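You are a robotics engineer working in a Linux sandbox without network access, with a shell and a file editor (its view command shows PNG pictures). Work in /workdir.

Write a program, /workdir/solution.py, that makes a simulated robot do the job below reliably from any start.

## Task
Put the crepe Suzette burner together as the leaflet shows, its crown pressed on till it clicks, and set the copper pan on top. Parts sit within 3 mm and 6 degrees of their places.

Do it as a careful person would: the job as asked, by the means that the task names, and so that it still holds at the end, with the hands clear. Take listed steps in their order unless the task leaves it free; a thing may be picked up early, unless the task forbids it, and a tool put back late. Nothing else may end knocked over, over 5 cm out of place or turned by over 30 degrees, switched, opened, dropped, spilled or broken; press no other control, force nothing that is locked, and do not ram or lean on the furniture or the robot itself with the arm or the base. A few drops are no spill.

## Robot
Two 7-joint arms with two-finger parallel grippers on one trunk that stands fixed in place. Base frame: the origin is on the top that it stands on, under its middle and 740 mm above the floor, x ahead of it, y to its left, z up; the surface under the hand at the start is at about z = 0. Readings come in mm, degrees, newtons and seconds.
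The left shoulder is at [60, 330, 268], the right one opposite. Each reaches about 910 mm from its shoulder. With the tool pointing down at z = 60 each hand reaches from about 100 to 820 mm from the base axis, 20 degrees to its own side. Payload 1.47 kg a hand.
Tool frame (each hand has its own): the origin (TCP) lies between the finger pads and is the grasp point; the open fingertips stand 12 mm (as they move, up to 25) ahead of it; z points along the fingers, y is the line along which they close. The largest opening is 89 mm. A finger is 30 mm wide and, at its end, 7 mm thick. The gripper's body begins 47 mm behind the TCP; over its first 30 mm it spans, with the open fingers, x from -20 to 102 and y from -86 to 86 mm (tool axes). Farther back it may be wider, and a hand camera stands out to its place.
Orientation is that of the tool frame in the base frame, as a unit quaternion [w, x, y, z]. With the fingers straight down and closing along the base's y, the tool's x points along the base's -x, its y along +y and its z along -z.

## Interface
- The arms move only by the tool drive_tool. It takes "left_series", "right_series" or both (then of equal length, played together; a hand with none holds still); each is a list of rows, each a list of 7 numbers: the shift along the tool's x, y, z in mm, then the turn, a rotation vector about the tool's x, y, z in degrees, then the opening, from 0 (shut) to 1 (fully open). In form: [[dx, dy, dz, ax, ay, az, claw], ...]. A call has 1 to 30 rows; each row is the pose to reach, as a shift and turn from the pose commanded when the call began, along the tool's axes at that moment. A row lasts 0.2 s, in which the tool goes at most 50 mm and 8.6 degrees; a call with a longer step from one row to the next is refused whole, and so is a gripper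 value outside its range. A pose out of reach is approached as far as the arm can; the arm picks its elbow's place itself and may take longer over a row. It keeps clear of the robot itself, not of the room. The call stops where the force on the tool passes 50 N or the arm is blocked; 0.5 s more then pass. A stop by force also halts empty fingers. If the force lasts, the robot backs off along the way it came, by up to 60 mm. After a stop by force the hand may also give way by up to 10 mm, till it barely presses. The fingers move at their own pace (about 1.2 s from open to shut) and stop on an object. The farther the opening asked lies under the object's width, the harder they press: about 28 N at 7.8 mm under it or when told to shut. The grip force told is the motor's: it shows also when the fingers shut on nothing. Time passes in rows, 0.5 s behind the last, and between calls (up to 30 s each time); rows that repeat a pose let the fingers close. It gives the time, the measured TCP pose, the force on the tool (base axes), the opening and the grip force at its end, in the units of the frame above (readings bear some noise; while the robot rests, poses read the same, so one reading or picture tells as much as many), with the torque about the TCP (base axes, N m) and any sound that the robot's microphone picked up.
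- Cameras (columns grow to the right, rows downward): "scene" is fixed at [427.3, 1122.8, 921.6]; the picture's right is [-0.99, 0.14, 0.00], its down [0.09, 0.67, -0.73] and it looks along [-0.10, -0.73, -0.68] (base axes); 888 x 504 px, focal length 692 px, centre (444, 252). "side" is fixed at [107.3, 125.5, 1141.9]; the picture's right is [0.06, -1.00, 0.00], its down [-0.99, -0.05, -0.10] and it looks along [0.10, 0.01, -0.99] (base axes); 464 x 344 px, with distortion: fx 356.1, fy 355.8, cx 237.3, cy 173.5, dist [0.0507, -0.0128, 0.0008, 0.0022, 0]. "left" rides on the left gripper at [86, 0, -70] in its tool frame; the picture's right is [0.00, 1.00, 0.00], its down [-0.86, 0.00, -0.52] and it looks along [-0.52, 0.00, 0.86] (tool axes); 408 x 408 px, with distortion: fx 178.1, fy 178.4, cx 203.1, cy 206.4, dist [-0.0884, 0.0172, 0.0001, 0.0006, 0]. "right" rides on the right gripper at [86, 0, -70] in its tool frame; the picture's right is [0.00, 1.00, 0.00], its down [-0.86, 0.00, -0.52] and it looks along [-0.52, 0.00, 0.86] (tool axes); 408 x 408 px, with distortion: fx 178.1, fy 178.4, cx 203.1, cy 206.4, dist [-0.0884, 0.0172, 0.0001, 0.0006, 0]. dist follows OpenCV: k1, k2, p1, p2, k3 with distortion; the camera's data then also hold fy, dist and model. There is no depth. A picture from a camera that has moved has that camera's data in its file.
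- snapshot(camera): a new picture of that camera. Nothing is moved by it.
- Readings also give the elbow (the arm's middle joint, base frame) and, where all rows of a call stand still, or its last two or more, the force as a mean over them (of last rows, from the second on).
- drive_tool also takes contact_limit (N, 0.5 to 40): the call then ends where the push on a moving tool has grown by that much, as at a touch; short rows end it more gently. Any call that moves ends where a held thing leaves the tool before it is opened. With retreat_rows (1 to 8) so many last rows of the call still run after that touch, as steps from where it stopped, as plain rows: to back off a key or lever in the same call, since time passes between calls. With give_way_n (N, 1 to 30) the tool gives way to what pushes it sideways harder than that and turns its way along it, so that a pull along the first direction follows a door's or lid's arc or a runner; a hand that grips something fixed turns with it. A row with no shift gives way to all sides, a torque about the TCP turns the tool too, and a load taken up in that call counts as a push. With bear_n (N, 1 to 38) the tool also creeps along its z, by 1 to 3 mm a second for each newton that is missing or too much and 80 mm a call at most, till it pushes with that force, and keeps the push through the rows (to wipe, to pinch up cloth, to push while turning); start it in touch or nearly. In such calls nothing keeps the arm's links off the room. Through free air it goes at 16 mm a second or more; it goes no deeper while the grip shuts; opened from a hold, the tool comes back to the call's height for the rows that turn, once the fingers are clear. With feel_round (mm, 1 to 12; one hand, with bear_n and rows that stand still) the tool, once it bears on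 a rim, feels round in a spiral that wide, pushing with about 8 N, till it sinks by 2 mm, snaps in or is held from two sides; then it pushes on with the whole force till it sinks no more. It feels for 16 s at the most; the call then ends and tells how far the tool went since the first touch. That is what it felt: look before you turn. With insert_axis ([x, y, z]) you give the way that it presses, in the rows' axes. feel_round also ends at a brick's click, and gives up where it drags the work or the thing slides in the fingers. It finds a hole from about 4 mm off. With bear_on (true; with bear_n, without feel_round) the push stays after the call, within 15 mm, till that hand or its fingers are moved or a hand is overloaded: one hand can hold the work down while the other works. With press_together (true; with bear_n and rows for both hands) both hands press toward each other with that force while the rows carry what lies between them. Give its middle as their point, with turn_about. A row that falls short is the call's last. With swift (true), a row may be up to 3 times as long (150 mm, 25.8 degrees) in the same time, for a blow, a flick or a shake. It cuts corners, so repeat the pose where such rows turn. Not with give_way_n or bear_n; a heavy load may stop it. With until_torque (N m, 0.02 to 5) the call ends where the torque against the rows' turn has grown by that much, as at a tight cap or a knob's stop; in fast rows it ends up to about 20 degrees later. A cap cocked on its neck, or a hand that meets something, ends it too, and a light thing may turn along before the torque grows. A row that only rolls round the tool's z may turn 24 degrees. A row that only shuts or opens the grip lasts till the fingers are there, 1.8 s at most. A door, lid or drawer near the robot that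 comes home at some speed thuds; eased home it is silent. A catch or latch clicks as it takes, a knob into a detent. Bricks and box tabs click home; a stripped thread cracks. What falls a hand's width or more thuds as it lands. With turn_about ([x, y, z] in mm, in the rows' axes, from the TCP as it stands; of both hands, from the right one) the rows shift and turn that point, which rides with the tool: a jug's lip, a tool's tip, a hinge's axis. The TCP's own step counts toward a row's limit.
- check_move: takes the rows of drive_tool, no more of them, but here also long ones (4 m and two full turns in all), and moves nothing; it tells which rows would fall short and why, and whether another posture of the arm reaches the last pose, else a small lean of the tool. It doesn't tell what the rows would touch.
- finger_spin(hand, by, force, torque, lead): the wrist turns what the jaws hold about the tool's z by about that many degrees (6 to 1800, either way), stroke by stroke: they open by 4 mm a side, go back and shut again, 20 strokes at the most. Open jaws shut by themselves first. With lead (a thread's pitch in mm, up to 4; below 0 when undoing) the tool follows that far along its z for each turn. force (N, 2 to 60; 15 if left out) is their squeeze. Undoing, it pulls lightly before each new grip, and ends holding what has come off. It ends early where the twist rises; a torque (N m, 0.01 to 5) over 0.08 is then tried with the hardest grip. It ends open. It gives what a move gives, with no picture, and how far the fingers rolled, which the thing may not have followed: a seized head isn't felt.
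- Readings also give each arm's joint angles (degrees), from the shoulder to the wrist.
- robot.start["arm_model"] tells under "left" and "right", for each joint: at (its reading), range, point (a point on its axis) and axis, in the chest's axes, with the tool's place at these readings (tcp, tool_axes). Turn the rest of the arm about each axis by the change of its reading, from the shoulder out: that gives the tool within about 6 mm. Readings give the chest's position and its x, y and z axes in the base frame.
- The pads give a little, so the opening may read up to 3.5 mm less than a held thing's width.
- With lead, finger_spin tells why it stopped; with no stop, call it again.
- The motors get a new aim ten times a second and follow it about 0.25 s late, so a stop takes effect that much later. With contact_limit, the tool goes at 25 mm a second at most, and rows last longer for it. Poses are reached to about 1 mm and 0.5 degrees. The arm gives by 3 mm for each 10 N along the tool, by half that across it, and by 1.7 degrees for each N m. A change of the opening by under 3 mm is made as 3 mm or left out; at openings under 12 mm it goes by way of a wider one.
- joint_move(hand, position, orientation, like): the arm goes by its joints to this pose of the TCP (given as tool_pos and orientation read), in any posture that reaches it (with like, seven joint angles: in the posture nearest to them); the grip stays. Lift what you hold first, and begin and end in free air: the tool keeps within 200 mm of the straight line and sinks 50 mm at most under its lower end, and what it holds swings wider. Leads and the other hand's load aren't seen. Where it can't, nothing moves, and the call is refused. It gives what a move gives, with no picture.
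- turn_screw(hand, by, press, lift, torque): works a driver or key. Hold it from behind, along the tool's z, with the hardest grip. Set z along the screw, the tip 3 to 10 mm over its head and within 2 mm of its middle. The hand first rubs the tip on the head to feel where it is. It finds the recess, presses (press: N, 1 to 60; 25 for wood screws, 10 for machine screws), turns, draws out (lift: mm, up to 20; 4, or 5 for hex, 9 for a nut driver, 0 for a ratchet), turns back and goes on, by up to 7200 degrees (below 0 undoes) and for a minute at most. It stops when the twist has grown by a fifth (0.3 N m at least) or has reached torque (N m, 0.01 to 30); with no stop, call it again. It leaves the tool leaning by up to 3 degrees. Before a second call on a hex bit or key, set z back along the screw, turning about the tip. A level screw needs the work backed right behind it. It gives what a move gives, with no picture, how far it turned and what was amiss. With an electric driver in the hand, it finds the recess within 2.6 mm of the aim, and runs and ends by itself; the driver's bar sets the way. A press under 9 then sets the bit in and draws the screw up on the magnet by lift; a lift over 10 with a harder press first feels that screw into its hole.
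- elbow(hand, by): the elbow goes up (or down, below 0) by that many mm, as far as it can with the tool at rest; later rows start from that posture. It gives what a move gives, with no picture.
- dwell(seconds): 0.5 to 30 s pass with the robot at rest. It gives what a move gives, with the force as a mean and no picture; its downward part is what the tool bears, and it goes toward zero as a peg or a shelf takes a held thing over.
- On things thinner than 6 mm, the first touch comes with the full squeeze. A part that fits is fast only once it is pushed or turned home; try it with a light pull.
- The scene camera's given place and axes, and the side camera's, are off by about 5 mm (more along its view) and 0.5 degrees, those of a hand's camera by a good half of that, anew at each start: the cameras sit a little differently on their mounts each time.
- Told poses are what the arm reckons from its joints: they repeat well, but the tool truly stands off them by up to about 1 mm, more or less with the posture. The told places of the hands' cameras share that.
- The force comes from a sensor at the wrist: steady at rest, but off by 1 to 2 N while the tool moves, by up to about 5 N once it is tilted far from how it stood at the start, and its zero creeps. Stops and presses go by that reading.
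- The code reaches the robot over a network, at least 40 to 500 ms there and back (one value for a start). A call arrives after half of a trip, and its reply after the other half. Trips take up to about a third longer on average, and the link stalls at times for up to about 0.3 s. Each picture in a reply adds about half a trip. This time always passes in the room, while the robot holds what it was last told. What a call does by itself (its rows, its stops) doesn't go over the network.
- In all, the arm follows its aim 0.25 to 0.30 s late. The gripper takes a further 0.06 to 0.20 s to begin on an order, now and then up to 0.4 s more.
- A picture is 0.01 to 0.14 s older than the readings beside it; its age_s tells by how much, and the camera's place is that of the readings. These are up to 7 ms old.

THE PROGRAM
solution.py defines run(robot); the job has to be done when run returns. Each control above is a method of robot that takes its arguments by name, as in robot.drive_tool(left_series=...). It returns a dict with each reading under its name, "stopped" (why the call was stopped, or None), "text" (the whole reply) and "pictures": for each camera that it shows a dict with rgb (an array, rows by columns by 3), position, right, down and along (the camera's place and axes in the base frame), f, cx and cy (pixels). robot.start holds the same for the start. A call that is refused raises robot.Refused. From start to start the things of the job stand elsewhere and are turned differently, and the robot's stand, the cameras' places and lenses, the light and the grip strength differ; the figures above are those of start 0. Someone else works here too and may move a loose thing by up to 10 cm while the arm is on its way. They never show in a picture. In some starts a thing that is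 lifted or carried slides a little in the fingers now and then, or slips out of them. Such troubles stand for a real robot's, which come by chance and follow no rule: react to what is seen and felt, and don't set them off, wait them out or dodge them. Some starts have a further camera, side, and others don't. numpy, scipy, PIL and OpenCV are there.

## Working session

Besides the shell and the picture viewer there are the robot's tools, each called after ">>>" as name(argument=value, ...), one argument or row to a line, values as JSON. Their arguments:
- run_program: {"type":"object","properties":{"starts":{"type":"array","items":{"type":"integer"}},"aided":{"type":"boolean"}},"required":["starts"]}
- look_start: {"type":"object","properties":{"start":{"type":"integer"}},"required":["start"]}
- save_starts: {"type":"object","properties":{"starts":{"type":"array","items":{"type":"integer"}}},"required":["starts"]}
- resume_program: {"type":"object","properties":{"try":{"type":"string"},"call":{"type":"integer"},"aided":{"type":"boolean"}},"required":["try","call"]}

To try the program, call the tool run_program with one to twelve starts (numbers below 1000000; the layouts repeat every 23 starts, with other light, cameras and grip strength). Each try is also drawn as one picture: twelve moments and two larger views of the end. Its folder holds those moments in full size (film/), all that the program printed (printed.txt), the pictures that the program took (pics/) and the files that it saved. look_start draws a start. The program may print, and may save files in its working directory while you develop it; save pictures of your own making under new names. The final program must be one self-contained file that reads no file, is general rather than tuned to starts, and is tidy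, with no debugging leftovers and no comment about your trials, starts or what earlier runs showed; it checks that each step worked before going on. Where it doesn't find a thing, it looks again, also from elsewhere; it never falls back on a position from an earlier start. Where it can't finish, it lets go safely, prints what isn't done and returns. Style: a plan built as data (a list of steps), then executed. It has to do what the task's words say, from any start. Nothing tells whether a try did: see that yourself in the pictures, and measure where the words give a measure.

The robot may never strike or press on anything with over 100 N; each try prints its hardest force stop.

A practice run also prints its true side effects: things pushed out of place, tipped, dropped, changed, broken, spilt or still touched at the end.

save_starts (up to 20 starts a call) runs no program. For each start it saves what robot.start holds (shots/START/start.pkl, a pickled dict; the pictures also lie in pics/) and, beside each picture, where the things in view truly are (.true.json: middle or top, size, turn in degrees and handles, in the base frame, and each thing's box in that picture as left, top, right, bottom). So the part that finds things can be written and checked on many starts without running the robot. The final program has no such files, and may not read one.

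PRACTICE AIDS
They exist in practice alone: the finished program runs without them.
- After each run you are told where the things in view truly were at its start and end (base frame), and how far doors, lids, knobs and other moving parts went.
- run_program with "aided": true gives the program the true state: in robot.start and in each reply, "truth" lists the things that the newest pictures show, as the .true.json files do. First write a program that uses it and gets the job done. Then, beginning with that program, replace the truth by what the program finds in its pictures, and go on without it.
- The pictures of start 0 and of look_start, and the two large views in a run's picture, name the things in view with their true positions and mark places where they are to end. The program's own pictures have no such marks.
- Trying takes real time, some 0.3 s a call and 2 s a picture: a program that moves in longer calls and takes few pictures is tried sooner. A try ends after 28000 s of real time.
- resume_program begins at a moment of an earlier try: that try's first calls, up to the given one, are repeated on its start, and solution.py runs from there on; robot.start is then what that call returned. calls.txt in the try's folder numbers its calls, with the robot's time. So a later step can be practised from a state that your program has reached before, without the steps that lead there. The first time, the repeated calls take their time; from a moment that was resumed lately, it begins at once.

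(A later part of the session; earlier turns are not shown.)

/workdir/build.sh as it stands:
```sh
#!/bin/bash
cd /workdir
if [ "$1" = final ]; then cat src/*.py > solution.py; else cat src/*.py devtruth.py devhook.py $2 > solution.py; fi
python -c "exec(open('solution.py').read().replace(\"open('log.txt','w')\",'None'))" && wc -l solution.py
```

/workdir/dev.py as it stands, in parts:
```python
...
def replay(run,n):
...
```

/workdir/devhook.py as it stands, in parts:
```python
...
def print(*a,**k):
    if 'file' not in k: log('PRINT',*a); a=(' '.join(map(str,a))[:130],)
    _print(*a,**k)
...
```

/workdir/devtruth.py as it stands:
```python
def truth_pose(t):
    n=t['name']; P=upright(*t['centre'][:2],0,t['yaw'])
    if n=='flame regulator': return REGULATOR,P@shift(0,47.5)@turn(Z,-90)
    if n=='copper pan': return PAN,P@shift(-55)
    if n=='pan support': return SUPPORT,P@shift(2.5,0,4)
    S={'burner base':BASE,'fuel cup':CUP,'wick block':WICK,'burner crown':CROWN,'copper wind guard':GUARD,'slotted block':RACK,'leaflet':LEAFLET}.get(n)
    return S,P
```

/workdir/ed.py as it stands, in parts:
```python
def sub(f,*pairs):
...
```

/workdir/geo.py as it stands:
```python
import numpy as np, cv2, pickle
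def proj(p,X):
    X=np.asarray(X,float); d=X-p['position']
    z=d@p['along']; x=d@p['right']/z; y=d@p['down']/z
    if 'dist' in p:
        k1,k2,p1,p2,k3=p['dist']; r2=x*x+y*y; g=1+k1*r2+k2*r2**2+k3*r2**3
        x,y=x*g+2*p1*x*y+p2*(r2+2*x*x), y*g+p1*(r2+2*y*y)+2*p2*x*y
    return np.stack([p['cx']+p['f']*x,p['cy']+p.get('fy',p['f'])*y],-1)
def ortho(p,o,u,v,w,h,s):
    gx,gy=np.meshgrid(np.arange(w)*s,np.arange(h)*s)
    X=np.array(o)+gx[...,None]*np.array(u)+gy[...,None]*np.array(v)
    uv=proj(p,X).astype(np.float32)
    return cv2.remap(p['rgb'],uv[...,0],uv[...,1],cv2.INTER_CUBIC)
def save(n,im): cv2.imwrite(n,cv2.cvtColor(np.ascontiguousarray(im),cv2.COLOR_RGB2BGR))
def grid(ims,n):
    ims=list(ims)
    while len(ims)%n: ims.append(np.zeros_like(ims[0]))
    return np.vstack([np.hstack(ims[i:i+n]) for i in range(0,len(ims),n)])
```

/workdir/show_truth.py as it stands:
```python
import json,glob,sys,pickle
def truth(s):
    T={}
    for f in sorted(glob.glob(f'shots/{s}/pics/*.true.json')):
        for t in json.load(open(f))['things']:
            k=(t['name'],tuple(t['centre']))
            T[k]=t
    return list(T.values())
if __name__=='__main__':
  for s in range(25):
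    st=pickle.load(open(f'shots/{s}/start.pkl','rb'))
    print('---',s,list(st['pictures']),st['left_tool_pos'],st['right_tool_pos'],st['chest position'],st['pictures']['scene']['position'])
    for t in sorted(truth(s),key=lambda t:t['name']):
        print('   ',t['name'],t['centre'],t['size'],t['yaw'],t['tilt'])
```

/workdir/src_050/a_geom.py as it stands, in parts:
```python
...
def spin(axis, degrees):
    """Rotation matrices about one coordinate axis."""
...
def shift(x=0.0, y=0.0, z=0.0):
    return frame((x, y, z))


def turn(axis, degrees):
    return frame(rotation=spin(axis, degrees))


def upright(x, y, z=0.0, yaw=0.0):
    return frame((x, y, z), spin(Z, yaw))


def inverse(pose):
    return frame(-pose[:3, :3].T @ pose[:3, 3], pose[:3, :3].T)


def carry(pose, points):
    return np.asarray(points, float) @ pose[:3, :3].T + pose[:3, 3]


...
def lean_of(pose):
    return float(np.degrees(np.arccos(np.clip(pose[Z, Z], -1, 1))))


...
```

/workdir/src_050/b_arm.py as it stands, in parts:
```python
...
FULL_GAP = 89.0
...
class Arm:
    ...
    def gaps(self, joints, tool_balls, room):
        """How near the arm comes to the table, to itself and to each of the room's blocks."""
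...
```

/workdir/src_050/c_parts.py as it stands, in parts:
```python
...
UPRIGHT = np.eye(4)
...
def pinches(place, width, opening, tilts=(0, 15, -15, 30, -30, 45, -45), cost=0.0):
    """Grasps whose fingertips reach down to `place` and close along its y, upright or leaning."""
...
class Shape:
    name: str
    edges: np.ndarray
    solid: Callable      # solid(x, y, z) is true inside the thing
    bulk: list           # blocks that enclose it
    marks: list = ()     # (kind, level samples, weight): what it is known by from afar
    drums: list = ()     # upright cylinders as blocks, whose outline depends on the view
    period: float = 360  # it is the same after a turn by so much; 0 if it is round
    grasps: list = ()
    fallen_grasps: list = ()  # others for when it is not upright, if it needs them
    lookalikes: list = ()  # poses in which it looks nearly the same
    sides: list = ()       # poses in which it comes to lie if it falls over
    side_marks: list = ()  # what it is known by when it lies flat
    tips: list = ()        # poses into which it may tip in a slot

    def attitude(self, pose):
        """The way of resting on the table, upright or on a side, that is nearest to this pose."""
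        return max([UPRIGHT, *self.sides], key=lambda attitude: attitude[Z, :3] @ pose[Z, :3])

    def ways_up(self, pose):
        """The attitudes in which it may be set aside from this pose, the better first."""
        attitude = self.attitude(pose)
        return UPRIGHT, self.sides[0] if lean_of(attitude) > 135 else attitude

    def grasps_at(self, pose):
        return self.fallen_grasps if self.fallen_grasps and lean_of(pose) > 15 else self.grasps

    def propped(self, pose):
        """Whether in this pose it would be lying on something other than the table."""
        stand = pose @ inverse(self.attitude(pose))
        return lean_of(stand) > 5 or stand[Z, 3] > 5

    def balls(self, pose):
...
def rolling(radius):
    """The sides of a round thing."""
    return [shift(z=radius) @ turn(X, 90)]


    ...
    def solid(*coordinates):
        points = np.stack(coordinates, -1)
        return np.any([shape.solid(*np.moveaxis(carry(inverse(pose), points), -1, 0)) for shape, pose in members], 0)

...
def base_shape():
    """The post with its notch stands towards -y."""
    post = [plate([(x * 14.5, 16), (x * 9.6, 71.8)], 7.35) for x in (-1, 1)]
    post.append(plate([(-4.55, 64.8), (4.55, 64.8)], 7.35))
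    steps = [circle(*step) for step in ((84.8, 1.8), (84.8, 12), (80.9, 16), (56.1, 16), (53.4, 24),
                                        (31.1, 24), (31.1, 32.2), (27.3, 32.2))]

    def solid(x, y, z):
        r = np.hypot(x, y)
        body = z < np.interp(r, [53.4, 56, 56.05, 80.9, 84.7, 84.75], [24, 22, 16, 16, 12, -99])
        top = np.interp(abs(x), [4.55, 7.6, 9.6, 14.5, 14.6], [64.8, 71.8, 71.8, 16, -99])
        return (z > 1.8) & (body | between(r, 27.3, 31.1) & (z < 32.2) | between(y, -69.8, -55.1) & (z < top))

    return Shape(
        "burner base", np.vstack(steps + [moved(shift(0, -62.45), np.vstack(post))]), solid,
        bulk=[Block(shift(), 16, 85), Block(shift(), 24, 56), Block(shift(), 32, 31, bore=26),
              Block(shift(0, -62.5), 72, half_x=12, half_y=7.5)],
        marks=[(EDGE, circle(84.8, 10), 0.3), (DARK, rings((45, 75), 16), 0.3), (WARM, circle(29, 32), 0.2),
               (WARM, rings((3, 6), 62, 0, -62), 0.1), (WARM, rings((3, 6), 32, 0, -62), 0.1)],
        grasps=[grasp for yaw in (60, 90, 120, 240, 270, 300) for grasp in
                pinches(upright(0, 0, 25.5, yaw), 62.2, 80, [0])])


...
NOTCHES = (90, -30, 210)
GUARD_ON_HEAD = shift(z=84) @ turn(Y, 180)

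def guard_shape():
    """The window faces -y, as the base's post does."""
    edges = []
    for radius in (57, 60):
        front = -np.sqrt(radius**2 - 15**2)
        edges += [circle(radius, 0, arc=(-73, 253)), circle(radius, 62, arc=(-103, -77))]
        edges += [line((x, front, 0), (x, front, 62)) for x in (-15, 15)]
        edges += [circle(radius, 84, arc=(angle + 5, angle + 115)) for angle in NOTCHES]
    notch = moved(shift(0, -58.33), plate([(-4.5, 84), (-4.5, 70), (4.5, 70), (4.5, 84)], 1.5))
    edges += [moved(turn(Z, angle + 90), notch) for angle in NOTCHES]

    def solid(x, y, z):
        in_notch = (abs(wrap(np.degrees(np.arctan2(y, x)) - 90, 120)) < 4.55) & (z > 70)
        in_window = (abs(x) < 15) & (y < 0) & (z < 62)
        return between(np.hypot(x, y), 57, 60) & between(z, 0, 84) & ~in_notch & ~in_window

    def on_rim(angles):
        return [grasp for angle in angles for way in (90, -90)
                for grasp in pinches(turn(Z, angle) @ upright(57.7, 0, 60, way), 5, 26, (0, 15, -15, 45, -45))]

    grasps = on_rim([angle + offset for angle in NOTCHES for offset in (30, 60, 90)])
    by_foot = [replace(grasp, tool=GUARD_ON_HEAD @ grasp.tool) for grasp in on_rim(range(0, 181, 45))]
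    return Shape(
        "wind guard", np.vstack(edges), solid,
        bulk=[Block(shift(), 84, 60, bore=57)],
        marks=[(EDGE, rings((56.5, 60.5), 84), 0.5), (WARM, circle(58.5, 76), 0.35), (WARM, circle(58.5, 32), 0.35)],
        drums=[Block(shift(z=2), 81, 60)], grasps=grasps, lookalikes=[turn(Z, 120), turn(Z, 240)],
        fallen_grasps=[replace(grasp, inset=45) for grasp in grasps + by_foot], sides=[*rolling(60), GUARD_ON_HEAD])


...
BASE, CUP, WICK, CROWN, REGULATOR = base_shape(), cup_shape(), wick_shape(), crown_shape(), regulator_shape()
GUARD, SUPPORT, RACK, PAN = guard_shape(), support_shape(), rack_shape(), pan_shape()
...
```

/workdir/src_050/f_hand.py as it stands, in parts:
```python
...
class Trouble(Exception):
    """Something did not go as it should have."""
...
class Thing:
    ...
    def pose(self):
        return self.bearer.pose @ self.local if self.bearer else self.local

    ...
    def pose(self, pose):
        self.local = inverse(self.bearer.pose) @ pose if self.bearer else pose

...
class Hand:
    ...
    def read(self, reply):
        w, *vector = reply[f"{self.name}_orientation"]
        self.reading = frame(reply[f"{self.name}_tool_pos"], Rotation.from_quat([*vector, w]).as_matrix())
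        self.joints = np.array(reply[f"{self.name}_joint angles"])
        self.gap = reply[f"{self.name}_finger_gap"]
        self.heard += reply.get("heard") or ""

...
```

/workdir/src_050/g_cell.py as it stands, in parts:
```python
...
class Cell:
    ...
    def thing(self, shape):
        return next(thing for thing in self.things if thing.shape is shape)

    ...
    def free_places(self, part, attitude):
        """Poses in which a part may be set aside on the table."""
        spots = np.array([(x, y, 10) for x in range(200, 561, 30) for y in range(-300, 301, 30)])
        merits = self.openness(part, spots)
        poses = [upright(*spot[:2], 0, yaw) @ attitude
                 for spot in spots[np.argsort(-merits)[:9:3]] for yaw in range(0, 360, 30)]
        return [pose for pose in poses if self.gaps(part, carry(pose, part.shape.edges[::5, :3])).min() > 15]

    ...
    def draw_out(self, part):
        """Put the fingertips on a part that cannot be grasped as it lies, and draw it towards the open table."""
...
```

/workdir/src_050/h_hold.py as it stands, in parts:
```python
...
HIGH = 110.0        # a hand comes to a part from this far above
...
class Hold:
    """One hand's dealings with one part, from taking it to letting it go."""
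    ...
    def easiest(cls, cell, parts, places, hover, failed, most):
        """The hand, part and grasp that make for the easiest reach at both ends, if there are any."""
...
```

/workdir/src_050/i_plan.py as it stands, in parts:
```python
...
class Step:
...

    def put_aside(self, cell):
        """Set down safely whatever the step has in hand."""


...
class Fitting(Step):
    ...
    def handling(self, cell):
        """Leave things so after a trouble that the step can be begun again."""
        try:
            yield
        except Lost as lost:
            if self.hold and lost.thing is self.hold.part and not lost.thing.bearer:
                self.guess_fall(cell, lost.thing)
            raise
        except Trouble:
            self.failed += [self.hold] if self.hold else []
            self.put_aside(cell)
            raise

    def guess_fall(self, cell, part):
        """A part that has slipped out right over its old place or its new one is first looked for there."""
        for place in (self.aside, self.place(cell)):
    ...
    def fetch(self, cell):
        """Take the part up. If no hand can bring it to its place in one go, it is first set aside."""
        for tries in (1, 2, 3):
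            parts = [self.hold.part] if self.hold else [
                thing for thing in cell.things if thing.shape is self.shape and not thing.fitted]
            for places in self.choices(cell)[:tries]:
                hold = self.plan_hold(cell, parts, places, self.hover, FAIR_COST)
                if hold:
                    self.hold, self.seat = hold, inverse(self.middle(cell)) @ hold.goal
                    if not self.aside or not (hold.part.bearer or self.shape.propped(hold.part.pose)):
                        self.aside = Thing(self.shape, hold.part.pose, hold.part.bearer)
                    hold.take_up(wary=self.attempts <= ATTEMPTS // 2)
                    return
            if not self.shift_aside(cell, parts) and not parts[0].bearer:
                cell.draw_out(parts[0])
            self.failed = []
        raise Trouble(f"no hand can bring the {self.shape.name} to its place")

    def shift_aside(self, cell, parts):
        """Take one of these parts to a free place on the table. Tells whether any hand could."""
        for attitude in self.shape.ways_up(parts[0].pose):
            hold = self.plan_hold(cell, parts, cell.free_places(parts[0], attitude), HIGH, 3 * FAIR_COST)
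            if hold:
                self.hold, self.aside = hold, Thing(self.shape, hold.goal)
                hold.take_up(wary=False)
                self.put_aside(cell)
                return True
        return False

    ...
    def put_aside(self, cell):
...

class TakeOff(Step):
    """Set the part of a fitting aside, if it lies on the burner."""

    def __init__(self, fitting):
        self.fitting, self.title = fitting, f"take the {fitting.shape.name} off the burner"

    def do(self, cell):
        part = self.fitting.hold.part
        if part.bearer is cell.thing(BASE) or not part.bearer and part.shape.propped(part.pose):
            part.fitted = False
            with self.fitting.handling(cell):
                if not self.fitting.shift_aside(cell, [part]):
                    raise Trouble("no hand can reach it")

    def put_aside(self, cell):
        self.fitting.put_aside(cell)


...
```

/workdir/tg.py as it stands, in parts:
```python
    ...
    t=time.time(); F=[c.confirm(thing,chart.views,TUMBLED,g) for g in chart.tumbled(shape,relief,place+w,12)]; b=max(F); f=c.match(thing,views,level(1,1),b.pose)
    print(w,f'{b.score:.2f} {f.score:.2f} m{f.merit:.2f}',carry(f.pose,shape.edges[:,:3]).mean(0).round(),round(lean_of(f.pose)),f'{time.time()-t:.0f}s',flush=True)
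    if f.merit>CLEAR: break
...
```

```bash
cd /workdir; cat ed.py; grep -n "propped" src/*.py; python - <<'E'
from ed import sub
sub('c','''    def grasps_at(self, pose):
        return self.fallen_grasps if self.fallen_grasps and lean_of(pose) > 15 else self.grasps

    def propped(self, pose):
        """Whether in this pose it would be lying on something other than the table."""
        stand = pose @ inverse(self.attitude(pose))
        return lean_of(stand) > 5 or stand[Z, 3] > 5
''','''    def grasps_at(self, pose):
        return self.fallen_grasps if self.fallen_grasps and lean_of(pose) > 15 else self.grasps

    def askew(self, pose):
        """Whether in this pose it would be lying on something other than the table, or have to be stood up."""
        stand = pose @ inverse(self.attitude(pose))
        return lean_of(stand) > 5 or stand[Z, 3] > 5 or self.grasps_at(pose) is self.fallen_grasps
''',
'''GUARD_ON_HEAD = shift(z=84) @ turn(Y, 180)''','''GUARD_ON_SIDE, GUARD_ON_HEAD = shift(z=60) @ turn(X, -90), shift(z=84) @ turn(Y, 180)''',
'''    return Shape(
        "wind guard",''','''    lengthwise = [replace(grasp, tool=inverse(GUARD_ON_SIDE) @ grasp.tool) for x, yaw in product((-30, 30), (0, 180))
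                  for grasp in pinches(upright(x, 42, 90, yaw), 84, FULL_GAP, (0, 15, -15), cost=5)]
    return Shape(
        "wind guard",''',
'''        fallen_grasps=[replace(grasp, inset=45) for grasp in grasps + by_foot], sides=[*rolling(60), GUARD_ON_HEAD])''',
'''        fallen_grasps=[replace(grasp, inset=45) for grasp in grasps + by_foot] + lengthwise,
        sides=[GUARD_ON_SIDE, GUARD_ON_HEAD])''',
'''    marks: list = ()     # (kind, level samples, weight): what it is known by from afar
    drums: list = ()     # upright cylinders as blocks, whose outline depends on the view
    period: float = 360  # it is the same after a turn by so much; 0 if it is round
    grasps: list = ()
    fallen_grasps: list = ()  # others for when it is not upright, if it needs them
    lookalikes: list = ()  # poses in which it looks nearly the same
    sides: list = ()       # poses in which it comes to lie if it falls over
    side_marks: list = ()  # what it is known by when it lies flat
    tips: list = ()        # poses into which it may tip in a slot
''','''    marks: list = ()          # (kind, level samples, weight): what it is known by from afar
    drums: list = ()          # upright cylinders as blocks, whose outline depends on the view
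    period: float = 360       # it is the same after a turn by so much; 0 if it is round
    grasps: list = ()
    fallen_grasps: list = ()  # others for when it is not upright, if it needs them
    lookalikes: list = ()     # poses in which it looks nearly the same
    sides: list = ()          # poses in which it comes to lie if it falls over
    side_marks: list = ()     # what it is known by when it lies flat
    tips: list = ()           # poses into which it may tip in a slot
''',
'''    solid: Callable      # solid(x, y, z) is true inside the thing
    bulk: list           # blocks that enclose it
''','''    solid: Callable           # solid(x, y, z) is true inside the thing
    bulk: list                # blocks that enclose it
''')
sub('g','shape.propped(','shape.askew(')
sub('i','self.shape.propped(hold.part.pose)','self.shape.askew(hold.part.pose)',
'''            if not self.shift_aside(cell, parts) and not parts[0].bearer:
                cell.draw_out(parts[0])
''','''            self.shift_aside(cell, parts)
''',
'''"""Take one of these parts to a free place on the table. Tells whether any hand could."""''',
'''"""Take one of these parts to a free place on the table, or else draw it that way."""''',
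'''                self.put_aside(cell)
                return True
        return False
''','''                self.put_aside(cell)
                return
        if not parts[0].bearer:
            cell.draw_out(parts[0])
''',
('''class TakeOff(Step):''','''    def put_aside(self, cell):
        self.fitting.put_aside'''),
'''class TakeOff(Step):
    """Set the part of a fitting aside, if it lies on the burner or askew."""

    def __init__(self, fitting):
        self.fitting, self.title = fitting, f"set the {fitting.shape.name} aside"

    def do(self, cell):
        part = self.fitting.hold.part
        for _ in range(4):
            if not (part.bearer is cell.thing(BASE) if part.bearer else part.shape.askew(part.pose)):
                return
            part.fitted = False
            with self.fitting.handling(cell):
                self.fitting.shift_aside(cell, [part])
        raise Trouble("no hand can reach it")

''')
E
sed -n '/^class TakeOff/,/^class MakeRoom/p' src/i_plan.py; grep -n "ASKEW\|askew" src/*.py
```

```text
def sub(f,*pairs):
    p='/workdir/'+f if '.' in f else [k for k in __import__('glob').glob('/workdir/src/*.py') if k.split('/')[-1].startswith(f+'_')][0]
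    s=open(p).read()
    for a,b in zip(pairs[::2],pairs[1::2]):
        if isinstance(a,tuple):
            i=s.index(a[0]); j=s.index(a[1],i) if a[1] else len(s); s=s[:i]+b+s[j:]
        else:
            assert s.count(a)==1,(s.count(a),a); s=s.replace(a,b)
    open(p,'w').write(s)
src/c_parts.py:107:    def propped(self, pose):
src/g_cell.py:250:        if thing.shape.propped(pose) and not thing.bearer:
src/i_plan.py:170:                    if not self.aside or not (hold.part.bearer or self.shape.propped(hold.part.pose)):
src/i_plan.py:287:        if part.bearer is cell.thing(BASE) or not part.bearer and part.shape.propped(part.pose):
class TakeOff(Step):
    """Set the part of a fitting aside, if it lies on the burner or askew."""

    def __init__(self, fitting):
        self.fitting, self.title = fitting, f"set the {fitting.shape.name} aside"

    def do(self, cell):
        part = self.fitting.hold.part
        for _ in range(4):
            if not (part.bearer is cell.thing(BASE) if part.bearer else part.shape.askew(part.pose)):
                return
            part.fitted = False
            with self.fitting.handling(cell):
                self.fitting.shift_aside(cell, [part])
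        raise Trouble("no hand can reach it")

    def put_aside(self, cell):
        self.fitting.put_aside(cell)


@dataclass
class Review(Step):
    fittings: list
    title = "see whether the fitted parts still sit right"

    def do(self, cell):
        views = cell.inspect(cell.thing(BASE))
        for fitting in self.fittings:
            part = fitting.hold.part
            found = cell.seating(part, views)
            if part.fitted and not (found.score > SURE and fitting.sits_right(cell, found.pose, PLAY)):
                cell.find_again(part)
                part.fitted = part.fitted and fitting.sits_right(cell, part.pose, PLAY)


class MakeRoom(Step):
src/c_parts.py:107:    def askew(self, pose):
src/g_cell.py:18:ASKEW = [(3, 3, 4, 4, 4, 4), (9, 9, 12, 9, 9, 9)]  # spreads of a part that may not have gone into its place
src/g_cell.py:250:        if thing.shape.askew(pose) and not thing.bearer:
src/g_cell.py:276:        """Fit a part that rides on another: where it is thought to sit, unless it clearly lies askew."""
src/g_cell.py:277:        askew = max(self.match(part, views, spread, part.pose @ tip) for spread in ASKEW for tip in [UPRIGHT, *tips])
src/g_cell.py:278:        return plainest([self.match(part, views, level(1, 1)), askew], 0.15)
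src/i_plan.py:170:                    if not self.aside or not (hold.part.bearer or self.shape.askew(hold.part.pose)):
src/i_plan.py:280:    """Set the part of a fitting aside, if it lies on the burner or askew."""
src/i_plan.py:288:            if not (part.bearer is cell.thing(BASE) if part.bearer else part.shape.askew(part.pose)):
```

```bash
cd /workdir; python - <<'E'
from ed import sub
sub('c','''        return self.fallen_grasps if self.fallen_grasps and lean_of(pose) > 15 else self.grasps
''','''        return lean_of(pose) > 15 and self.fallen_grasps or self.grasps
''','''stand[Z, 3] > 5 or self.grasps_at(pose) is self.fallen_grasps''','''stand[Z, 3] > 5 or self.grasps_at(pose) is not self.grasps''')
E
cat > lg2.py <<'E'
exec(open('dev.py').read())
rng=np.random.default_rng(int(sys.argv[1]))
def tr(c,g):
    out=[]
    for att in GUARD.ways_up(g.pose):
        h=Hold.easiest(c,[g],c.free_places(g,att),HIGH,[],75)
        if h: return ('UP' if att is UPRIGHT else 'SIDE'),h
    return 'NONE',None
runs=['050_start51:78','050_start49:84','050_start46:73']
for k in range(int(sys.argv[2])):
    run,n=runs[k%3].split(':'); c,v=replay(run,int(n)); g=c.thing(GUARD)
    for h in c.hands: h.mount=np.eye(4)
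    if k>=3 or sys.argv[1]!='0':
        while True:
            P=upright(*(c.thing(BASE).pose[:2,3]+spin(Z,rng.uniform(0,360))[:2,0]*rng.uniform(130,220)),0,rng.uniform(0,360))@(GUARD_ON_SIDE@shift(z=-42) if k%4 else GUARD_ON_HEAD)
            if c.gaps(g,carry(P,GUARD.edges[:,:3])).min()>1 and P[0,3]>60: break
        g.pose=P
    t=time.time(); seq=[]; p0=g.pose[:3,3].round(); 
    for _ in range(3):
        r,h=tr(c,g); seq.append(r+(f':{h.cost:.0f}w{h.grasp.width}' if h else ''))
        if r!='SIDE': break
        g.pose=h.goal
    print(run,p0,'head' if k%4==0 and k>2 else 'side',seq,f'{time.time()-t:.0f}s',flush=True)
E
(python lg2.py 0 15 > o0.txt &  python lg2.py 1 15 > o1.txt; wait); cat o0.txt o1.txt
```

```text
050_start51 [ 359. -219.   60.] side ['SIDE:6w84', 'UP:5w5'] 6s
050_start49 [283. 161.  60.] side ['UP:2w5'] 0s
050_start46 [336. 256.  60.] side ['UP:5w5'] 1s
050_start51 [329.  30.  60.] side ['UP:5w5'] 1s
050_start49 [130. 158.  84.] head ['SIDE:5w5', 'UP:2w5'] 5s
050_start46 [349. 188.  60.] side ['UP:5w5'] 1s
050_start51 [ 254. -355.   60.] side ['UP:10w5'] 1s
050_start49 [147. 210.  60.] side ['UP:12w5'] 2s
050_start46 [309.  91.  84.] head ['SIDE:3w5', 'UP:7w5'] 12s
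050_start51 [ 382. -102.   60.] side ['UP:8w5'] 1s
050_start49 [310.  83.  60.] side ['UP:6w5'] 2s
050_start46 [291. 419.  60.] side ['UP:8w5'] 1s
050_start51 [393. -81.  84.] head ['SIDE:4w5', 'UP:2w5'] 8s
050_start49 [374. 211.  60.] side ['SIDE:6w84', 'UP:2w5'] 5s
050_start46 [279. 134.  60.] side ['UP:5w5'] 1s
050_start51 [ 396. -246.   84.] side ['SIDE:4w5', 'UP:5w5'] 7s
050_start49 [319. 160.  60.] side ['UP:2w5'] 0s
050_start46 [378. 262.  60.] side ['UP:2w5'] 0s
050_start51 [189.  -6.  60.] side ['UP:7w5'] 1s
050_start49 [443. 221.  84.] head ['SIDE:4w5', 'UP:8w5'] 10s
050_start46 [203. -32.  60.] side ['UP:3w5'] 1s
050_start51 [ 429. -111.   60.] side ['UP:6w5'] 3s
050_start49 [394. 314.  60.] side ['UP:6w5'] 1s
050_start46 [ 65. 102.  84.] head ['SIDE:7w5', 'UP:2w5'] 8s
050_start51 [330. -15.  60.] side ['UP:7w5'] 1s
050_start49 [248. 110.  60.] side ['UP:3w5'] 1s
050_start46 [335.  68.  60.] side ['UP:4w5'] 1s
050_start51 [ 208. -397.   84.] head ['SIDE:6w5', 'UP:6w5'] 5s
050_start49 [398. 276.  60.] side ['UP:2w5'] 0s
050_start46 [303. 119.  60.] side ['UP:3w5'] 1s
```

```bash
cd /workdir; tail -8 runs/050_start51/calls.txt | cut -c1-150; python mkres.py 050_start51 78 2 "(380,-230,0,0)" && ./build.sh dev res.py
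```

```text
202 416.8 s joint_move
203 416.9 s snapshot
204 420.2 s joint_move
205 420.2 s snapshot
206 425.0 s joint_move
207 427.3 s joint_move
208 427.5 s snapshot
209 452.3 s joint_move
2553 solution.py
```

>>> resume_program(
  try="050_start51",
  call=208,
  aided=true,
)

```text
start 51: the program ran to its end; ended at 643 s after 95 calls; force stops 0; side effects: none; picture: runs/051_start51/film.png
truly, at the start (base frame, mm): burner base middle [245.0, -195.0, 36.0], turned -90.0 degrees; fuel cup middle [32.0, -124.0, 18.0], turned 78.0 degrees; wick block middle [312.0, 257.0, 27.0], turned 145.0 degrees; flame regulator middle [353.0, -3.0, 8.0], turned 113.0 degrees; copper wind guard middle [236.0, -383.0, 42.0], turned 86.0 degrees; pan support middle [241.0, 124.0, 29.0], turned -59.0 degrees; pan support middle [279.0, 147.0, 29.0], turned -59.0 degrees; pan support middle [318.0, 170.0, 29.0], turned -59.0 degrees; copper pan middle [199.0, -640.0, 22.0], turned 148.0 degrees; burner crown middle [172.0, -28.0, 7.0], turned -176.0 degrees; leaflet middle [567.0, -326.0, 133.0], turned -100.0 degrees; slotted block middle [280.0, 145.0, 8.0], turned -59.0 degrees; can of fruit middle [657.0, -720.0, 58.0], turned -96.0 degrees; bag of sugar middle [657.0, 320.0, 69.0], turned -100.0 degrees
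truly, at the end (base frame, mm): burner base middle [245.0, -195.0, 36.0], turned -90.0 degrees; fuel cup middle [245.0, -195.0, 42.0], turned 153.0 degrees; wick block middle [244.0, -195.0, 55.0], turned 154.0 degrees; flame regulator middle [196.0, -195.0, 72.0], turned -89.0 degrees; copper wind guard middle [246.0, -196.0, 58.0], turned -90.0 degrees; pan support middle [241.0, 124.0, 29.0], turned -59.0 degrees; pan support middle [279.0, 147.0, 29.0], turned -59.0 degrees; pan support middle [318.0, 170.0, 29.0], turned -59.0 degrees; copper pan middle [199.0, -640.0, 22.0], turned 148.0 degrees; burner crown middle [245.0, -195.0, 57.0], turned -177.0 degrees; slotted block middle [280.0, 145.0, 8.0], turned -59.0 degrees; bag of sugar middle [657.0, 320.0, 69.0], turned -100.0 degrees
set the wind guard over them: the wind guard is not where it was
```

View /workdir/runs/051_start51/film.png

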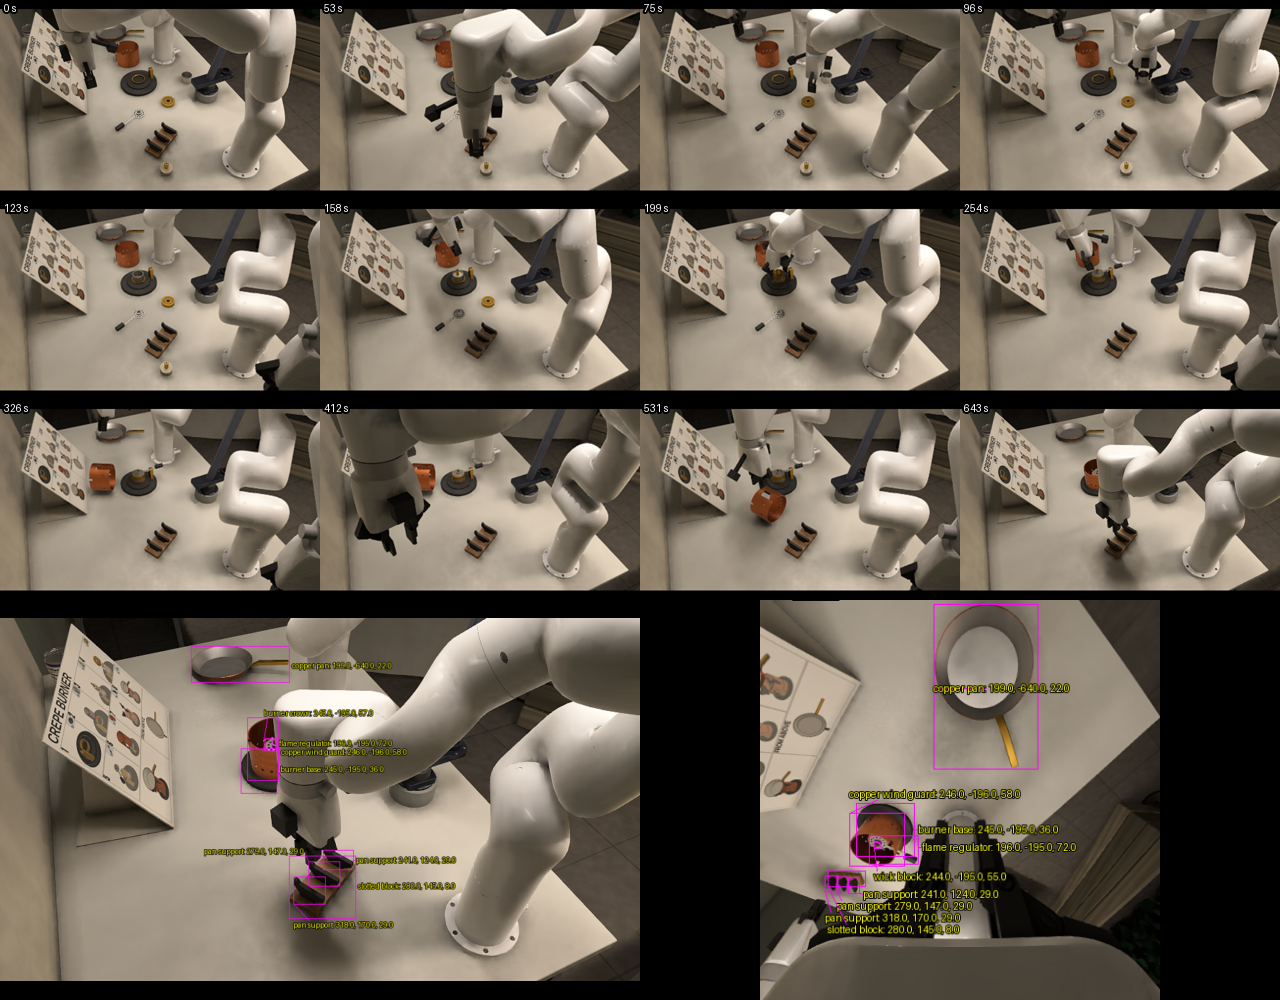

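```bash
cd /workdir; grep -E "=====|choice|held|STOP|PRINT|DONE|SITS" runs/051_start51/log.txt | cut -c1-140
```

```text
428 ===== set the wind guard over them
428 PRINT set the wind guard over them: the wind guard is not where it was
488 ===== set the wind guard aside
488 --- no choice
488 --- choice right cost 5.66 grasp 143 tilt 90.0
508   held z 60.88 off [-1.0, 0.1, -0.4, -0.1, 0.2, 0.2]
510   held z 89.21 off [-1.0, 0.0, -0.4, -0.0, 0.2, 0.1]
516   held z 170.8 off [-1.0, 0.1, -0.4, -0.0, 0.2, 0.2]
521   held z 85.7 off [-1.0, 0.2, -0.4, 0.0, 0.2, 0.2]
524 drive r [368.0, -19.3, 102.9] F [-0.0, -0.0, -3.0] gap 84.1 N27 STOP stopped in row 12 (right hand): the force on the tool change 
524   held z 60.96 off [-1.1, 0.2, -0.5, 0.1, -1.1, 0.3]
528 --- choice right cost 4.46 grasp 61 tilt 15.0
549   held z 60.65 off [-0.5, 0.7, -0.1, 0.5, 1.5, -2.9]
551   held z 85.13 off [-0.5, 0.8, -0.1, 1.0, 1.5, -3.6]
563   held z 110.56 off [-0.4, 0.7, -0.1, 0.6, 1.4, -3.3]
568   held z 25.08 off [-0.4, 0.7, -0.0, 0.6, 1.4, -3.3]
571 drive r [411.2, -85.8, 87.7] F [-0.0, 0.0, -3.0] gap 5.2 N27 STOP stopped in row 11 (right hand): the force on the tool change 
571   held z 1.08 off [-0.4, 0.7, -0.0, 0.5, 1.4, -3.3]
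576 ===== see whether the fitted parts still sit right
588 SITS regulator True [2.5, -2.1, -0.5, 0.1, 0.1, 1.0]
588 --- choice left cost 0.95 grasp 5 tilt 0.0
607   held z 1.93 off [0.2, -0.5, 0.0, -0.5, 0.3, 0.3]
608   held z 31.1 off [0.2, -0.5, 0.0, -0.6, 0.3, 0.4]
616   held z 111.9 off [0.2, -0.5, 0.0, -0.7, 0.3, 0.4]
619   held z 80.25 off [0.2, -0.5, 0.0, -0.7, 0.3, 0.4]
625 drive l [295.1, -166.2, 102.3] F [0.0, 0.0, -2.0] gap 4.9 N27 STOP stopped in row 24 (left hand): the force on the tool changed 
625   held z 17.78 off [0.2, -0.6, 0.0, -0.9, 0.3, 0.5]
630 SITS guard True [0.7, 0.3, -1.5, -0.0, 0.0, -0.4]
630 DONE guard [0.7, 0.3, -1.5, -0.0, 0.1, -0.4] err[0.3 -0.5 z17.0/16.0 y-0.2 t0.0/0] 
630 ===== see which way the pan supports face
```

```bash
cd /workdir; cp -r src src_051; sed -i '$d' drop.py; echo "CHANCE={CUP:.25,WICK:.25,CROWN:.3,REGULATOR:.4,GUARD:.35,SUPPORT:.2,PAN:.3}; TIP=[]; WANT={k:(20,170) for k in CHANCE}" >> drop.py; tail -3 drop.py; ./build.sh dev drop.py
```

```text
Cell.__init__=_i
SKIP=[(9999,9999)]
CHANCE={CUP:.25,WICK:.25,CROWN:.3,REGULATOR:.4,GUARD:.35,SUPPORT:.2,PAN:.3}; TIP=[]; WANT={k:(20,170) for k in CHANCE}
2562 solution.py
```

>>> run_program(
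  starts=[200,201,202,203,204,205,206,207],
  aided=true,
)

```text
start 200: the program ran to its end; ended at 661 s after 317 calls; force stops 0; side effects: none; picture: runs/052_start200/film.png
truly, at the start (base frame, mm): burner base middle [293.0, 173.0, 36.0], turned -75.0 degrees; fuel cup middle [357.0, 342.0, 18.0], turned 142.0 degrees; wick block middle [184.0, 342.0, 27.0], turned 155.0 degrees; flame regulator middle [299.0, 577.0, 8.0], turned -62.0 degrees; copper wind guard middle [218.0, -62.0, 42.0], turned -179.0 degrees; pan support middle [318.0, 435.0, 29.0], turned -86.0 degrees; pan support middle [363.0, 438.0, 29.0], turned -86.0 degrees; pan support middle [408.0, 442.0, 29.0], turned -86.0 degrees; copper pan middle [431.0, -292.0, 22.0], turned -88.0 degrees; burner crown middle [479.0, 219.0, 7.0], turned -20.0 degrees; slotted block middle [363.0, 436.0, 8.0], turned -86.0 degrees; leaflet middle [674.0, 151.0, 133.0], turned -91.0 degrees; bag of sugar middle [707.0, 670.0, 69.0], turned -100.0 degrees
truly, at the end (base frame, mm): burner base middle [293.0, 173.0, 36.0], turned -75.0 degrees; wick block middle [294.0, 172.0, 55.0], turned 126.0 degrees; flame regulator middle [249.0, 160.0, 72.0], turned -74.0 degrees; copper wind guard middle [294.0, 172.0, 58.0], turned -74.0 degrees; pan support middle [254.0, 211.0, 95.0], turned 136.0 degrees; pan support middle [348.0, 187.0, 95.0], turned 16.0 degrees; pan support middle [279.0, 117.0, 95.0], turned -105.0 degrees; copper pan middle [308.0, 121.0, 134.0], turned -74.0 degrees; burner crown middle [294.0, 173.0, 57.0], turned -44.0 degrees; slotted block middle [363.0, 436.0, 8.0], turned -86.0 degrees
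set the crown over the stem: the burner crown is not where it was
set pan support 2 in its notch: the pan support is not where it was
The burner is put together and the pan is on top.

start 201: the program ran to its end; ended at 2246 s after 648 calls; force stops 0; side effects: none; picture: runs/052_start201/film.png
truly, at the start (base frame, mm): burner base middle [375.0, 144.0, 36.0], turned -11.0 degrees; fuel cup middle [196.0, 268.0, 18.0], turned 87.0 degrees; wick block middle [143.0, 559.0, 27.0], turned 11.0 degrees; flame regulator middle [392.0, 302.0, 8.0], turned 98.0 degrees; copper wind guard middle [186.0, 56.0, 42.0], turned -100.0 degrees; pan support middle [369.0, 506.0, 29.0], turned -121.0 degrees; pan support middle [407.0, 483.0, 29.0], turned -121.0 degrees; pan support middle [445.0, 459.0, 29.0], turned -121.0 degrees; copper pan middle [403.0, -290.0, 22.0], turned -79.0 degrees; burner crown middle [224.0, 457.0, 7.0], turned 32.0 degrees; slotted block middle [406.0, 481.0, 8.0], turned -121.0 degrees; leaflet middle [658.0, 163.0, 133.0], turned -90.0 degrees; bag of sugar middle [707.0, 670.0, 69.0], turned -100.0 degrees
truly, at the end (base frame, mm): burner base middle [375.0, 144.0, 36.0], turned -11.0 degrees; fuel cup middle [376.0, 144.0, 42.0], turned 106.0 degrees; wick block middle [374.0, 326.0, 18.0], turned 7.0 degrees; flame regulator middle [361.0, 303.0, 8.0], turned 98.0 degrees; copper wind guard middle [186.0, 56.0, 42.0], turned -100.0 degrees; pan support middle [369.0, 506.0, 29.0], turned -121.0 degrees; pan support middle [407.0, 483.0, 29.0], turned -121.0 degrees; pan support middle [445.0, 459.0, 29.0], turned -121.0 degrees; copper pan middle [403.0, -290.0, 22.0], turned -79.0 degrees; burner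 crown middle [236.0, 624.0, 7.0], turned 32.0 degrees; slotted block middle [406.0, 481.0, 8.0], turned -121.0 degrees
put the wick block in the cup: the wick block is not where it was
put the wick block in the cup: no hand can bring the wick block to its place
put the wick block in the cup: the wick block is nowhere to be seen
put the wick block in the cup: the wick block is nowhere to be seen
put the wick block in the cup: the wick block is nowhere to be seen
put the wick block in the cup: the wick block is nowhere to be seen
put the wick block in the cup: the wick block is nowhere to be seen
Not done: put the wick block in the cup; set the crown over the stem; press the crown on till it clicks; make room for the handles

start 202: the program ran to its end; ended at 859 s after 455 calls; force stops 0; side effects: none; picture: runs/052_start202/film.png
truly, at the start (base frame, mm): burner base middle [284.0, -241.0, 36.0], turned -49.0 degrees; fuel cup middle [151.0, -155.0, 18.0], turned 145.0 degrees; wick block middle [208.0, -80.0, 27.0], turned -100.0 degrees; flame regulator middle [332.0, -27.0, 8.0], turned 73.0 degrees; copper wind guard middle [429.0, -397.0, 42.0], turned -135.0 degrees; pan support middle [128.0, -23.0, 29.0], turned -40.0 degrees; pan support middle [156.0, 12.0, 29.0], turned -40.0 degrees; pan support middle [185.0, 46.0, 29.0], turned -40.0 degrees; copper pan middle [570.0, -602.0, 22.0], turned -106.0 degrees; burner crown middle [69.0, -103.0, 7.0], turned -157.0 degrees; leaflet middle [622.0, -34.0, 133.0], turned -43.0 degrees
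truly, at the end (base frame, mm): burner base middle [284.0, -241.0, 36.0], turned -49.0 degrees; fuel cup middle [285.0, -242.0, 42.0], turned 112.0 degrees; wick block middle [285.0, -242.0, 55.0], turned -85.0 degrees; flame regulator middle [249.0, -273.0, 72.0], turned -50.0 degrees; copper wind guard middle [284.0, -241.0, 58.0], turned -47.0 degrees; pan support middle [231.0, -225.0, 95.0], turned 164.0 degrees; pan support middle [325.0, -201.0, 95.0], turned 46.0 degrees; pan support middle [298.0, -296.0, 95.0], turned -75.0 degrees; copper pan middle [323.0, -280.0, 134.0], turned -46.0 degrees; burner crown middle [285.0, -242.0, 57.0], turned -175.0 degrees; bag of sugar middle [238.0, 408.0, 69.0], turned -55.0 degrees; slotted block middle [158.0, 10.0, 8.0], turned -40.0 degrees
lay the regulator on the crown: the flame regulator is not where it was
set the wind guard over them: the wind guard is not where it was
set the wind guard aside: the wind guard is not where it was
set pan support 1 in its notch: the pan support is not where it was
set the pan on top: the copper pan is not where it was
The burner is put together and the pan is on top.

start 203: the program ran to its end; ended at 2016 s after 808 calls; force stops 0; side effects: none; picture: runs/052_start203/film.png
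truly, at the start (base frame, mm): burner base middle [177.0, 119.0, 36.0], turned -168.0 degrees; fuel cup middle [574.0, 434.0, 18.0], turned 92.0 degrees; wick block middle [252.0, 329.0, 27.0], turned -27.0 degrees; flame regulator middle [367.0, -23.0, 8.0], turned -14.0 degrees; copper wind guard middle [187.0, -96.0, 42.0], turned 66.0 degrees; pan support middle [344.0, 292.0, 29.0], turned -53.0 degrees; pan support middle [380.0, 319.0, 29.0], turned -53.0 degrees; pan support middle [416.0, 346.0, 29.0], turned -53.0 degrees; copper pan middle [313.0, -364.0, 22.0], turned -163.0 degrees; burner crown middle [114.0, 509.0, 7.0], turned -100.0 degrees; slotted block middle [381.0, 317.0, 8.0], turned -53.0 degrees; leaflet middle [621.0, 18.0, 133.0], turned -92.0 degrees; bag of sugar middle [657.0, 620.0, 69.0], turned -100.0 degrees
truly, at the end (base frame, mm): burner base middle [85.0, 137.0, 36.0], turned -170.0 degrees; flame regulator middle [76.0, 186.0, 72.0], turned -170.0 degrees; copper wind guard middle [85.0, 136.0, 58.0], turned -171.0 degrees; pan support middle [94.0, 80.0, 95.0], turned -81.0 degrees; pan support middle [38.0, 172.0, 109.0], turned 146.0 degrees; pan support middle [417.0, 346.0, 29.0], turned -53.0 degrees; copper pan middle [313.0, -364.0, 22.0], turned -163.0 degrees; slotted block middle [382.0, 317.0, 8.0], turned -53.0 degrees
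set the fuel cup in the base's ring: the fuel cup is not where it was
set the fuel cup in the base's ring: the burner base is not where it was
set the wind guard over them: the wind guard is not where it was
set pan support 1 in its notch: the pan support is not where it was
set pan support 1 in its notch: the pan support does not sit right
set pan support 1 in its notch: the pan support does not sit right
set pan support 2 in its notch: the pan support is not where it was
set pan support 2 in its notch: the pan support is not where it was
set pan support 2 in its notch: the pan support is not where it was
set pan support 2 in its notch: the pan support is not where it was
set pan support 2 in its notch: the pan support is not where it was
set pan support 2 in its notch: the pan support is not where it was
set pan support 2 in its notch: the pan support is not where it was
Not done: set pan support 2 in its notch; set pan support 3 in its notch; set the pan on top; take the hands away

start 204: the program ran to its end; ended at 591 s after 331 calls; force stops 0; side effects: none; picture: runs/052_start204/film.png
truly, at the start (base frame, mm): burner base middle [299.0, 108.0, 36.0], turned -167.0 degrees; fuel cup middle [182.0, 363.0, 18.0], turned 1.0 degrees; wick block middle [136.0, 210.0, 27.0], turned -16.0 degrees; flame regulator middle [442.0, -90.0, 8.0], turned -49.0 degrees; copper wind guard middle [187.0, -94.0, 42.0], turned -60.0 degrees; pan support middle [391.0, 266.0, 29.0], turned -64.0 degrees; pan support middle [432.0, 285.0, 29.0], turned -64.0 degrees; pan support middle [472.0, 305.0, 29.0], turned -64.0 degrees; copper pan middle [346.0, -337.0, 22.0], turned 164.0 degrees; burner crown middle [458.0, 399.0, 7.0], turned -3.0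 degrees; slotted block middle [432.0, 284.0, 8.0], turned -64.0 degrees; leaflet middle [667.0, 56.0, 133.0], turned -90.0 degrees
truly, at the end (base frame, mm): burner base middle [299.0, 108.0, 36.0], turned -167.0 degrees; fuel cup middle [300.0, 107.0, 42.0], turned 86.0 degrees; wick block middle [299.0, 108.0, 55.0], turned 27.0 degrees; flame regulator middle [288.0, 155.0, 72.0], turned -167.0 degrees; copper wind guard middle [300.0, 107.0, 58.0], turned -167.0 degrees; pan support middle [313.0, 53.0, 95.0], turned -77.0 degrees; pan support middle [246.0, 122.0, 95.0], turned 163.0 degrees; pan support middle [341.0, 145.0, 95.0], turned 44.0 degrees; copper pan middle [247.0, 95.0, 134.0], turned -166.0 degrees; burner crown middle [300.0, 107.0, 57.0], turned -95.0 degrees
set the fuel cup in the base's ring: the fuel cup is not where it was
The burner is put together and the pan is on top.

start 205: the program ran to its end; ended at 622 s after 360 calls; force stops 0; side effects: none; picture: runs/052_start205/film.png
truly, at the start (base frame, mm): burner base middle [235.0, 56.0, 36.0], turned 172.0 degrees; fuel cup middle [157.0, 539.0, 18.0], turned 51.0 degrees; wick block middle [397.0, 394.0, 27.0], turned -90.0 degrees; flame regulator middle [262.0, 263.0, 8.0], turned 115.0 degrees; copper wind guard middle [166.0, -143.0, 42.0], turned -89.0 degrees; pan support middle [233.0, 421.0, 29.0], turned -103.0 degrees; pan support middle [277.0, 411.0, 29.0], turned -103.0 degrees; pan support middle [321.0, 401.0, 29.0], turned -103.0 degrees; copper pan middle [401.0, -320.0, 22.0], turned -11.0 degrees; burner crown middle [329.0, 522.0, 7.0], turned 97.0 degrees; leaflet middle [510.0, 85.0, 133.0], turned -91.0 degrees; slotted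 block middle [276.0, 409.0, 8.0], turned -103.0 degrees; bag of sugar middle [657.0, 620.0, 69.0], turned -100.0 degrees
truly, at the end (base frame, mm): burner base middle [235.0, 56.0, 36.0], turned 172.0 degrees; fuel cup middle [235.0, 56.0, 42.0], turned 14.0 degrees; wick block middle [236.0, 56.0, 55.0], turned 36.0 degrees; flame regulator middle [242.0, 103.0, 72.0], turned 172.0 degrees; copper wind guard middle [234.0, 56.0, 58.0], turned 171.0 degrees; pan support middle [287.0, 77.0, 95.0], turned 22.0 degrees; pan support middle [190.0, 91.0, 95.0], turned 141.0 degrees; pan support middle [225.0, 1.0, 95.0], turned -98.0 degrees; copper pan middle [181.0, 65.0, 134.0], turned 171.0 degrees; burner crown middle [235.0, 56.0, 57.0], turned 15.0 degrees; slotted block middle [276.0, 409.0, 8.0], turned -103.0 degrees
put the wick block in the cup: the wick block is not where it was
lay the regulator on the crown: the flame regulator is not where it was
set the pan on top: the copper pan is not where it was
The burner is put together and the pan is on top.

start 206: the program ran to its end; ended at 1164 s after 551 calls; force stops 0; side effects: none; picture: runs/052_start206/film.png
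truly, at the start (base frame, mm): burner base middle [205.0, 101.0, 36.0], turned -108.0 degrees; fuel cup middle [217.0, 500.0, 18.0], turned 20.0 degrees; wick block middle [472.0, 192.0, 27.0], turned -125.0 degrees; flame regulator middle [420.0, -28.0, 8.0], turned -98.0 degrees; copper wind guard middle [188.0, -102.0, 42.0], turned -159.0 degrees; pan support middle [357.0, 331.0, 29.0], turned -88.0 degrees; pan support middle [402.0, 333.0, 29.0], turned -88.0 degrees; pan support middle [447.0, 335.0, 29.0], turned -88.0 degrees; copper pan middle [437.0, -369.0, 22.0], turned -158.0 degrees; burner crown middle [407.0, 445.0, 7.0], turned 60.0 degrees; slotted block middle [402.0, 331.0, 8.0], turned -88.0 degrees; leaflet middle [631.0, 124.0, 133.0], turned -90.0 degrees
truly, at the end (base frame, mm): burner base middle [205.0, 101.0, 36.0], turned -108.0 degrees; wick block middle [206.0, 102.0, 55.0], turned -116.0 degrees; flame regulator middle [160.0, 116.0, 72.0], turned -107.0 degrees; copper wind guard middle [205.0, 100.0, 58.0], turned -107.0 degrees; pan support middle [164.0, 62.0, 95.0], turned -137.0 degrees; pan support middle [258.0, 84.0, 95.0], turned -17.0 degrees; pan support middle [193.0, 155.0, 95.0], turned 102.0 degrees; copper pan middle [189.0, 49.0, 134.0], turned -107.0 degrees; burner crown middle [205.0, 101.0, 57.0], turned -36.0 degrees; slotted block middle [402.0, 331.0, 8.0], turned -88.0 degrees
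set the fuel cup in the base's ring: the fuel cup is not where it was
lay the regulator on the crown: the flame regulator is not where it was
lay the regulator on the crown: the flame regulator is not where it was
set pan support 1 in its notch: the pan support is not where it was
set pan support 1 in its notch: the pan support does not sit right
set pan support 2 in its notch: the pan support is not where it was
set pan support 3 in its notch: the pan support is not where it was
The burner is put together and the pan is on top.

start 207: the program ran to its end; ended at 3158 s after 1372 calls; force stops 0; side effects: none; picture: runs/052_start207/film.png
truly, at the start (base frame, mm): burner base middle [194.0, 187.0, 36.0], turned 8.0 degrees; fuel cup middle [196.0, 392.0, 18.0], turned -125.0 degrees; wick block middle [484.0, 403.0, 27.0], turned 21.0 degrees; flame regulator middle [446.0, 162.0, 8.0], turned -18.0 degrees; copper wind guard middle [138.0, -127.0, 42.0], turned 14.0 degrees; pan support middle [323.0, 493.0, 29.0], turned -92.0 degrees; pan support middle [368.0, 491.0, 29.0], turned -92.0 degrees; pan support middle [413.0, 490.0, 29.0], turned -92.0 degrees; copper pan middle [480.0, -332.0, 22.0], turned -15.0 degrees; burner crown middle [390.0, 322.0, 7.0], turned -42.0 degrees; slotted block middle [368.0, 489.0, 8.0], turned -92.0 degrees; leaflet middle [665.0, 36.0, 133.0], turned -90.0 degrees; bag of sugar middle [707.0, 670.0, 69.0], turned -100.0 degrees
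truly, at the end (base frame, mm): burner base middle [194.0, 187.0, 36.0], turned 8.0 degrees; flame regulator middle [201.0, 140.0, 72.0], turned 9.0 degrees; copper wind guard middle [195.0, 188.0, 58.0], turned 9.0 degrees; pan support middle [151.0, 153.0, 95.0], turned -141.0 degrees; pan support middle [187.0, 243.0, 95.0], turned 99.0 degrees; pan support middle [247.0, 168.0, 95.0], turned -21.0 degrees; copper pan middle [249.0, 197.0, 134.0], turned 8.0 degrees; slotted block middle [368.0, 489.0, 8.0], turned -92.0 degrees
set the crown over the stem: the burner crown is not where it was
set the crown over the stem: the burner crown does not go in
set the crown over the stem: the burner crown does not go in
set the crown over the stem: the burner crown does not go in
set the crown over the stem: the burner crown is not where it was
set the crown over the stem: the burner crown is not where it was
set the wind guard over them: the wind guard is not where it was
set pan support 3 in its notch: the pan support is not where it was
set pan support 3 in its notch: the pan support is nowhere to be seen
set pan support 3 in its notch: the pan support is not where it was
set pan support 3 in its notch: the pan support is nowhere to be seen
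set pan support 3 in its notch: the left arm was stopped: stopped (left hand): the held thing left the tool; the commanded pose is
set the pan on top: the copper pan is not where it was
lay the regulator on the crown: the fingers have missed the flame regulator
lay the regulator on the crown: the flame regulator is not where it was
The burner is put together and the pan is on top.
```

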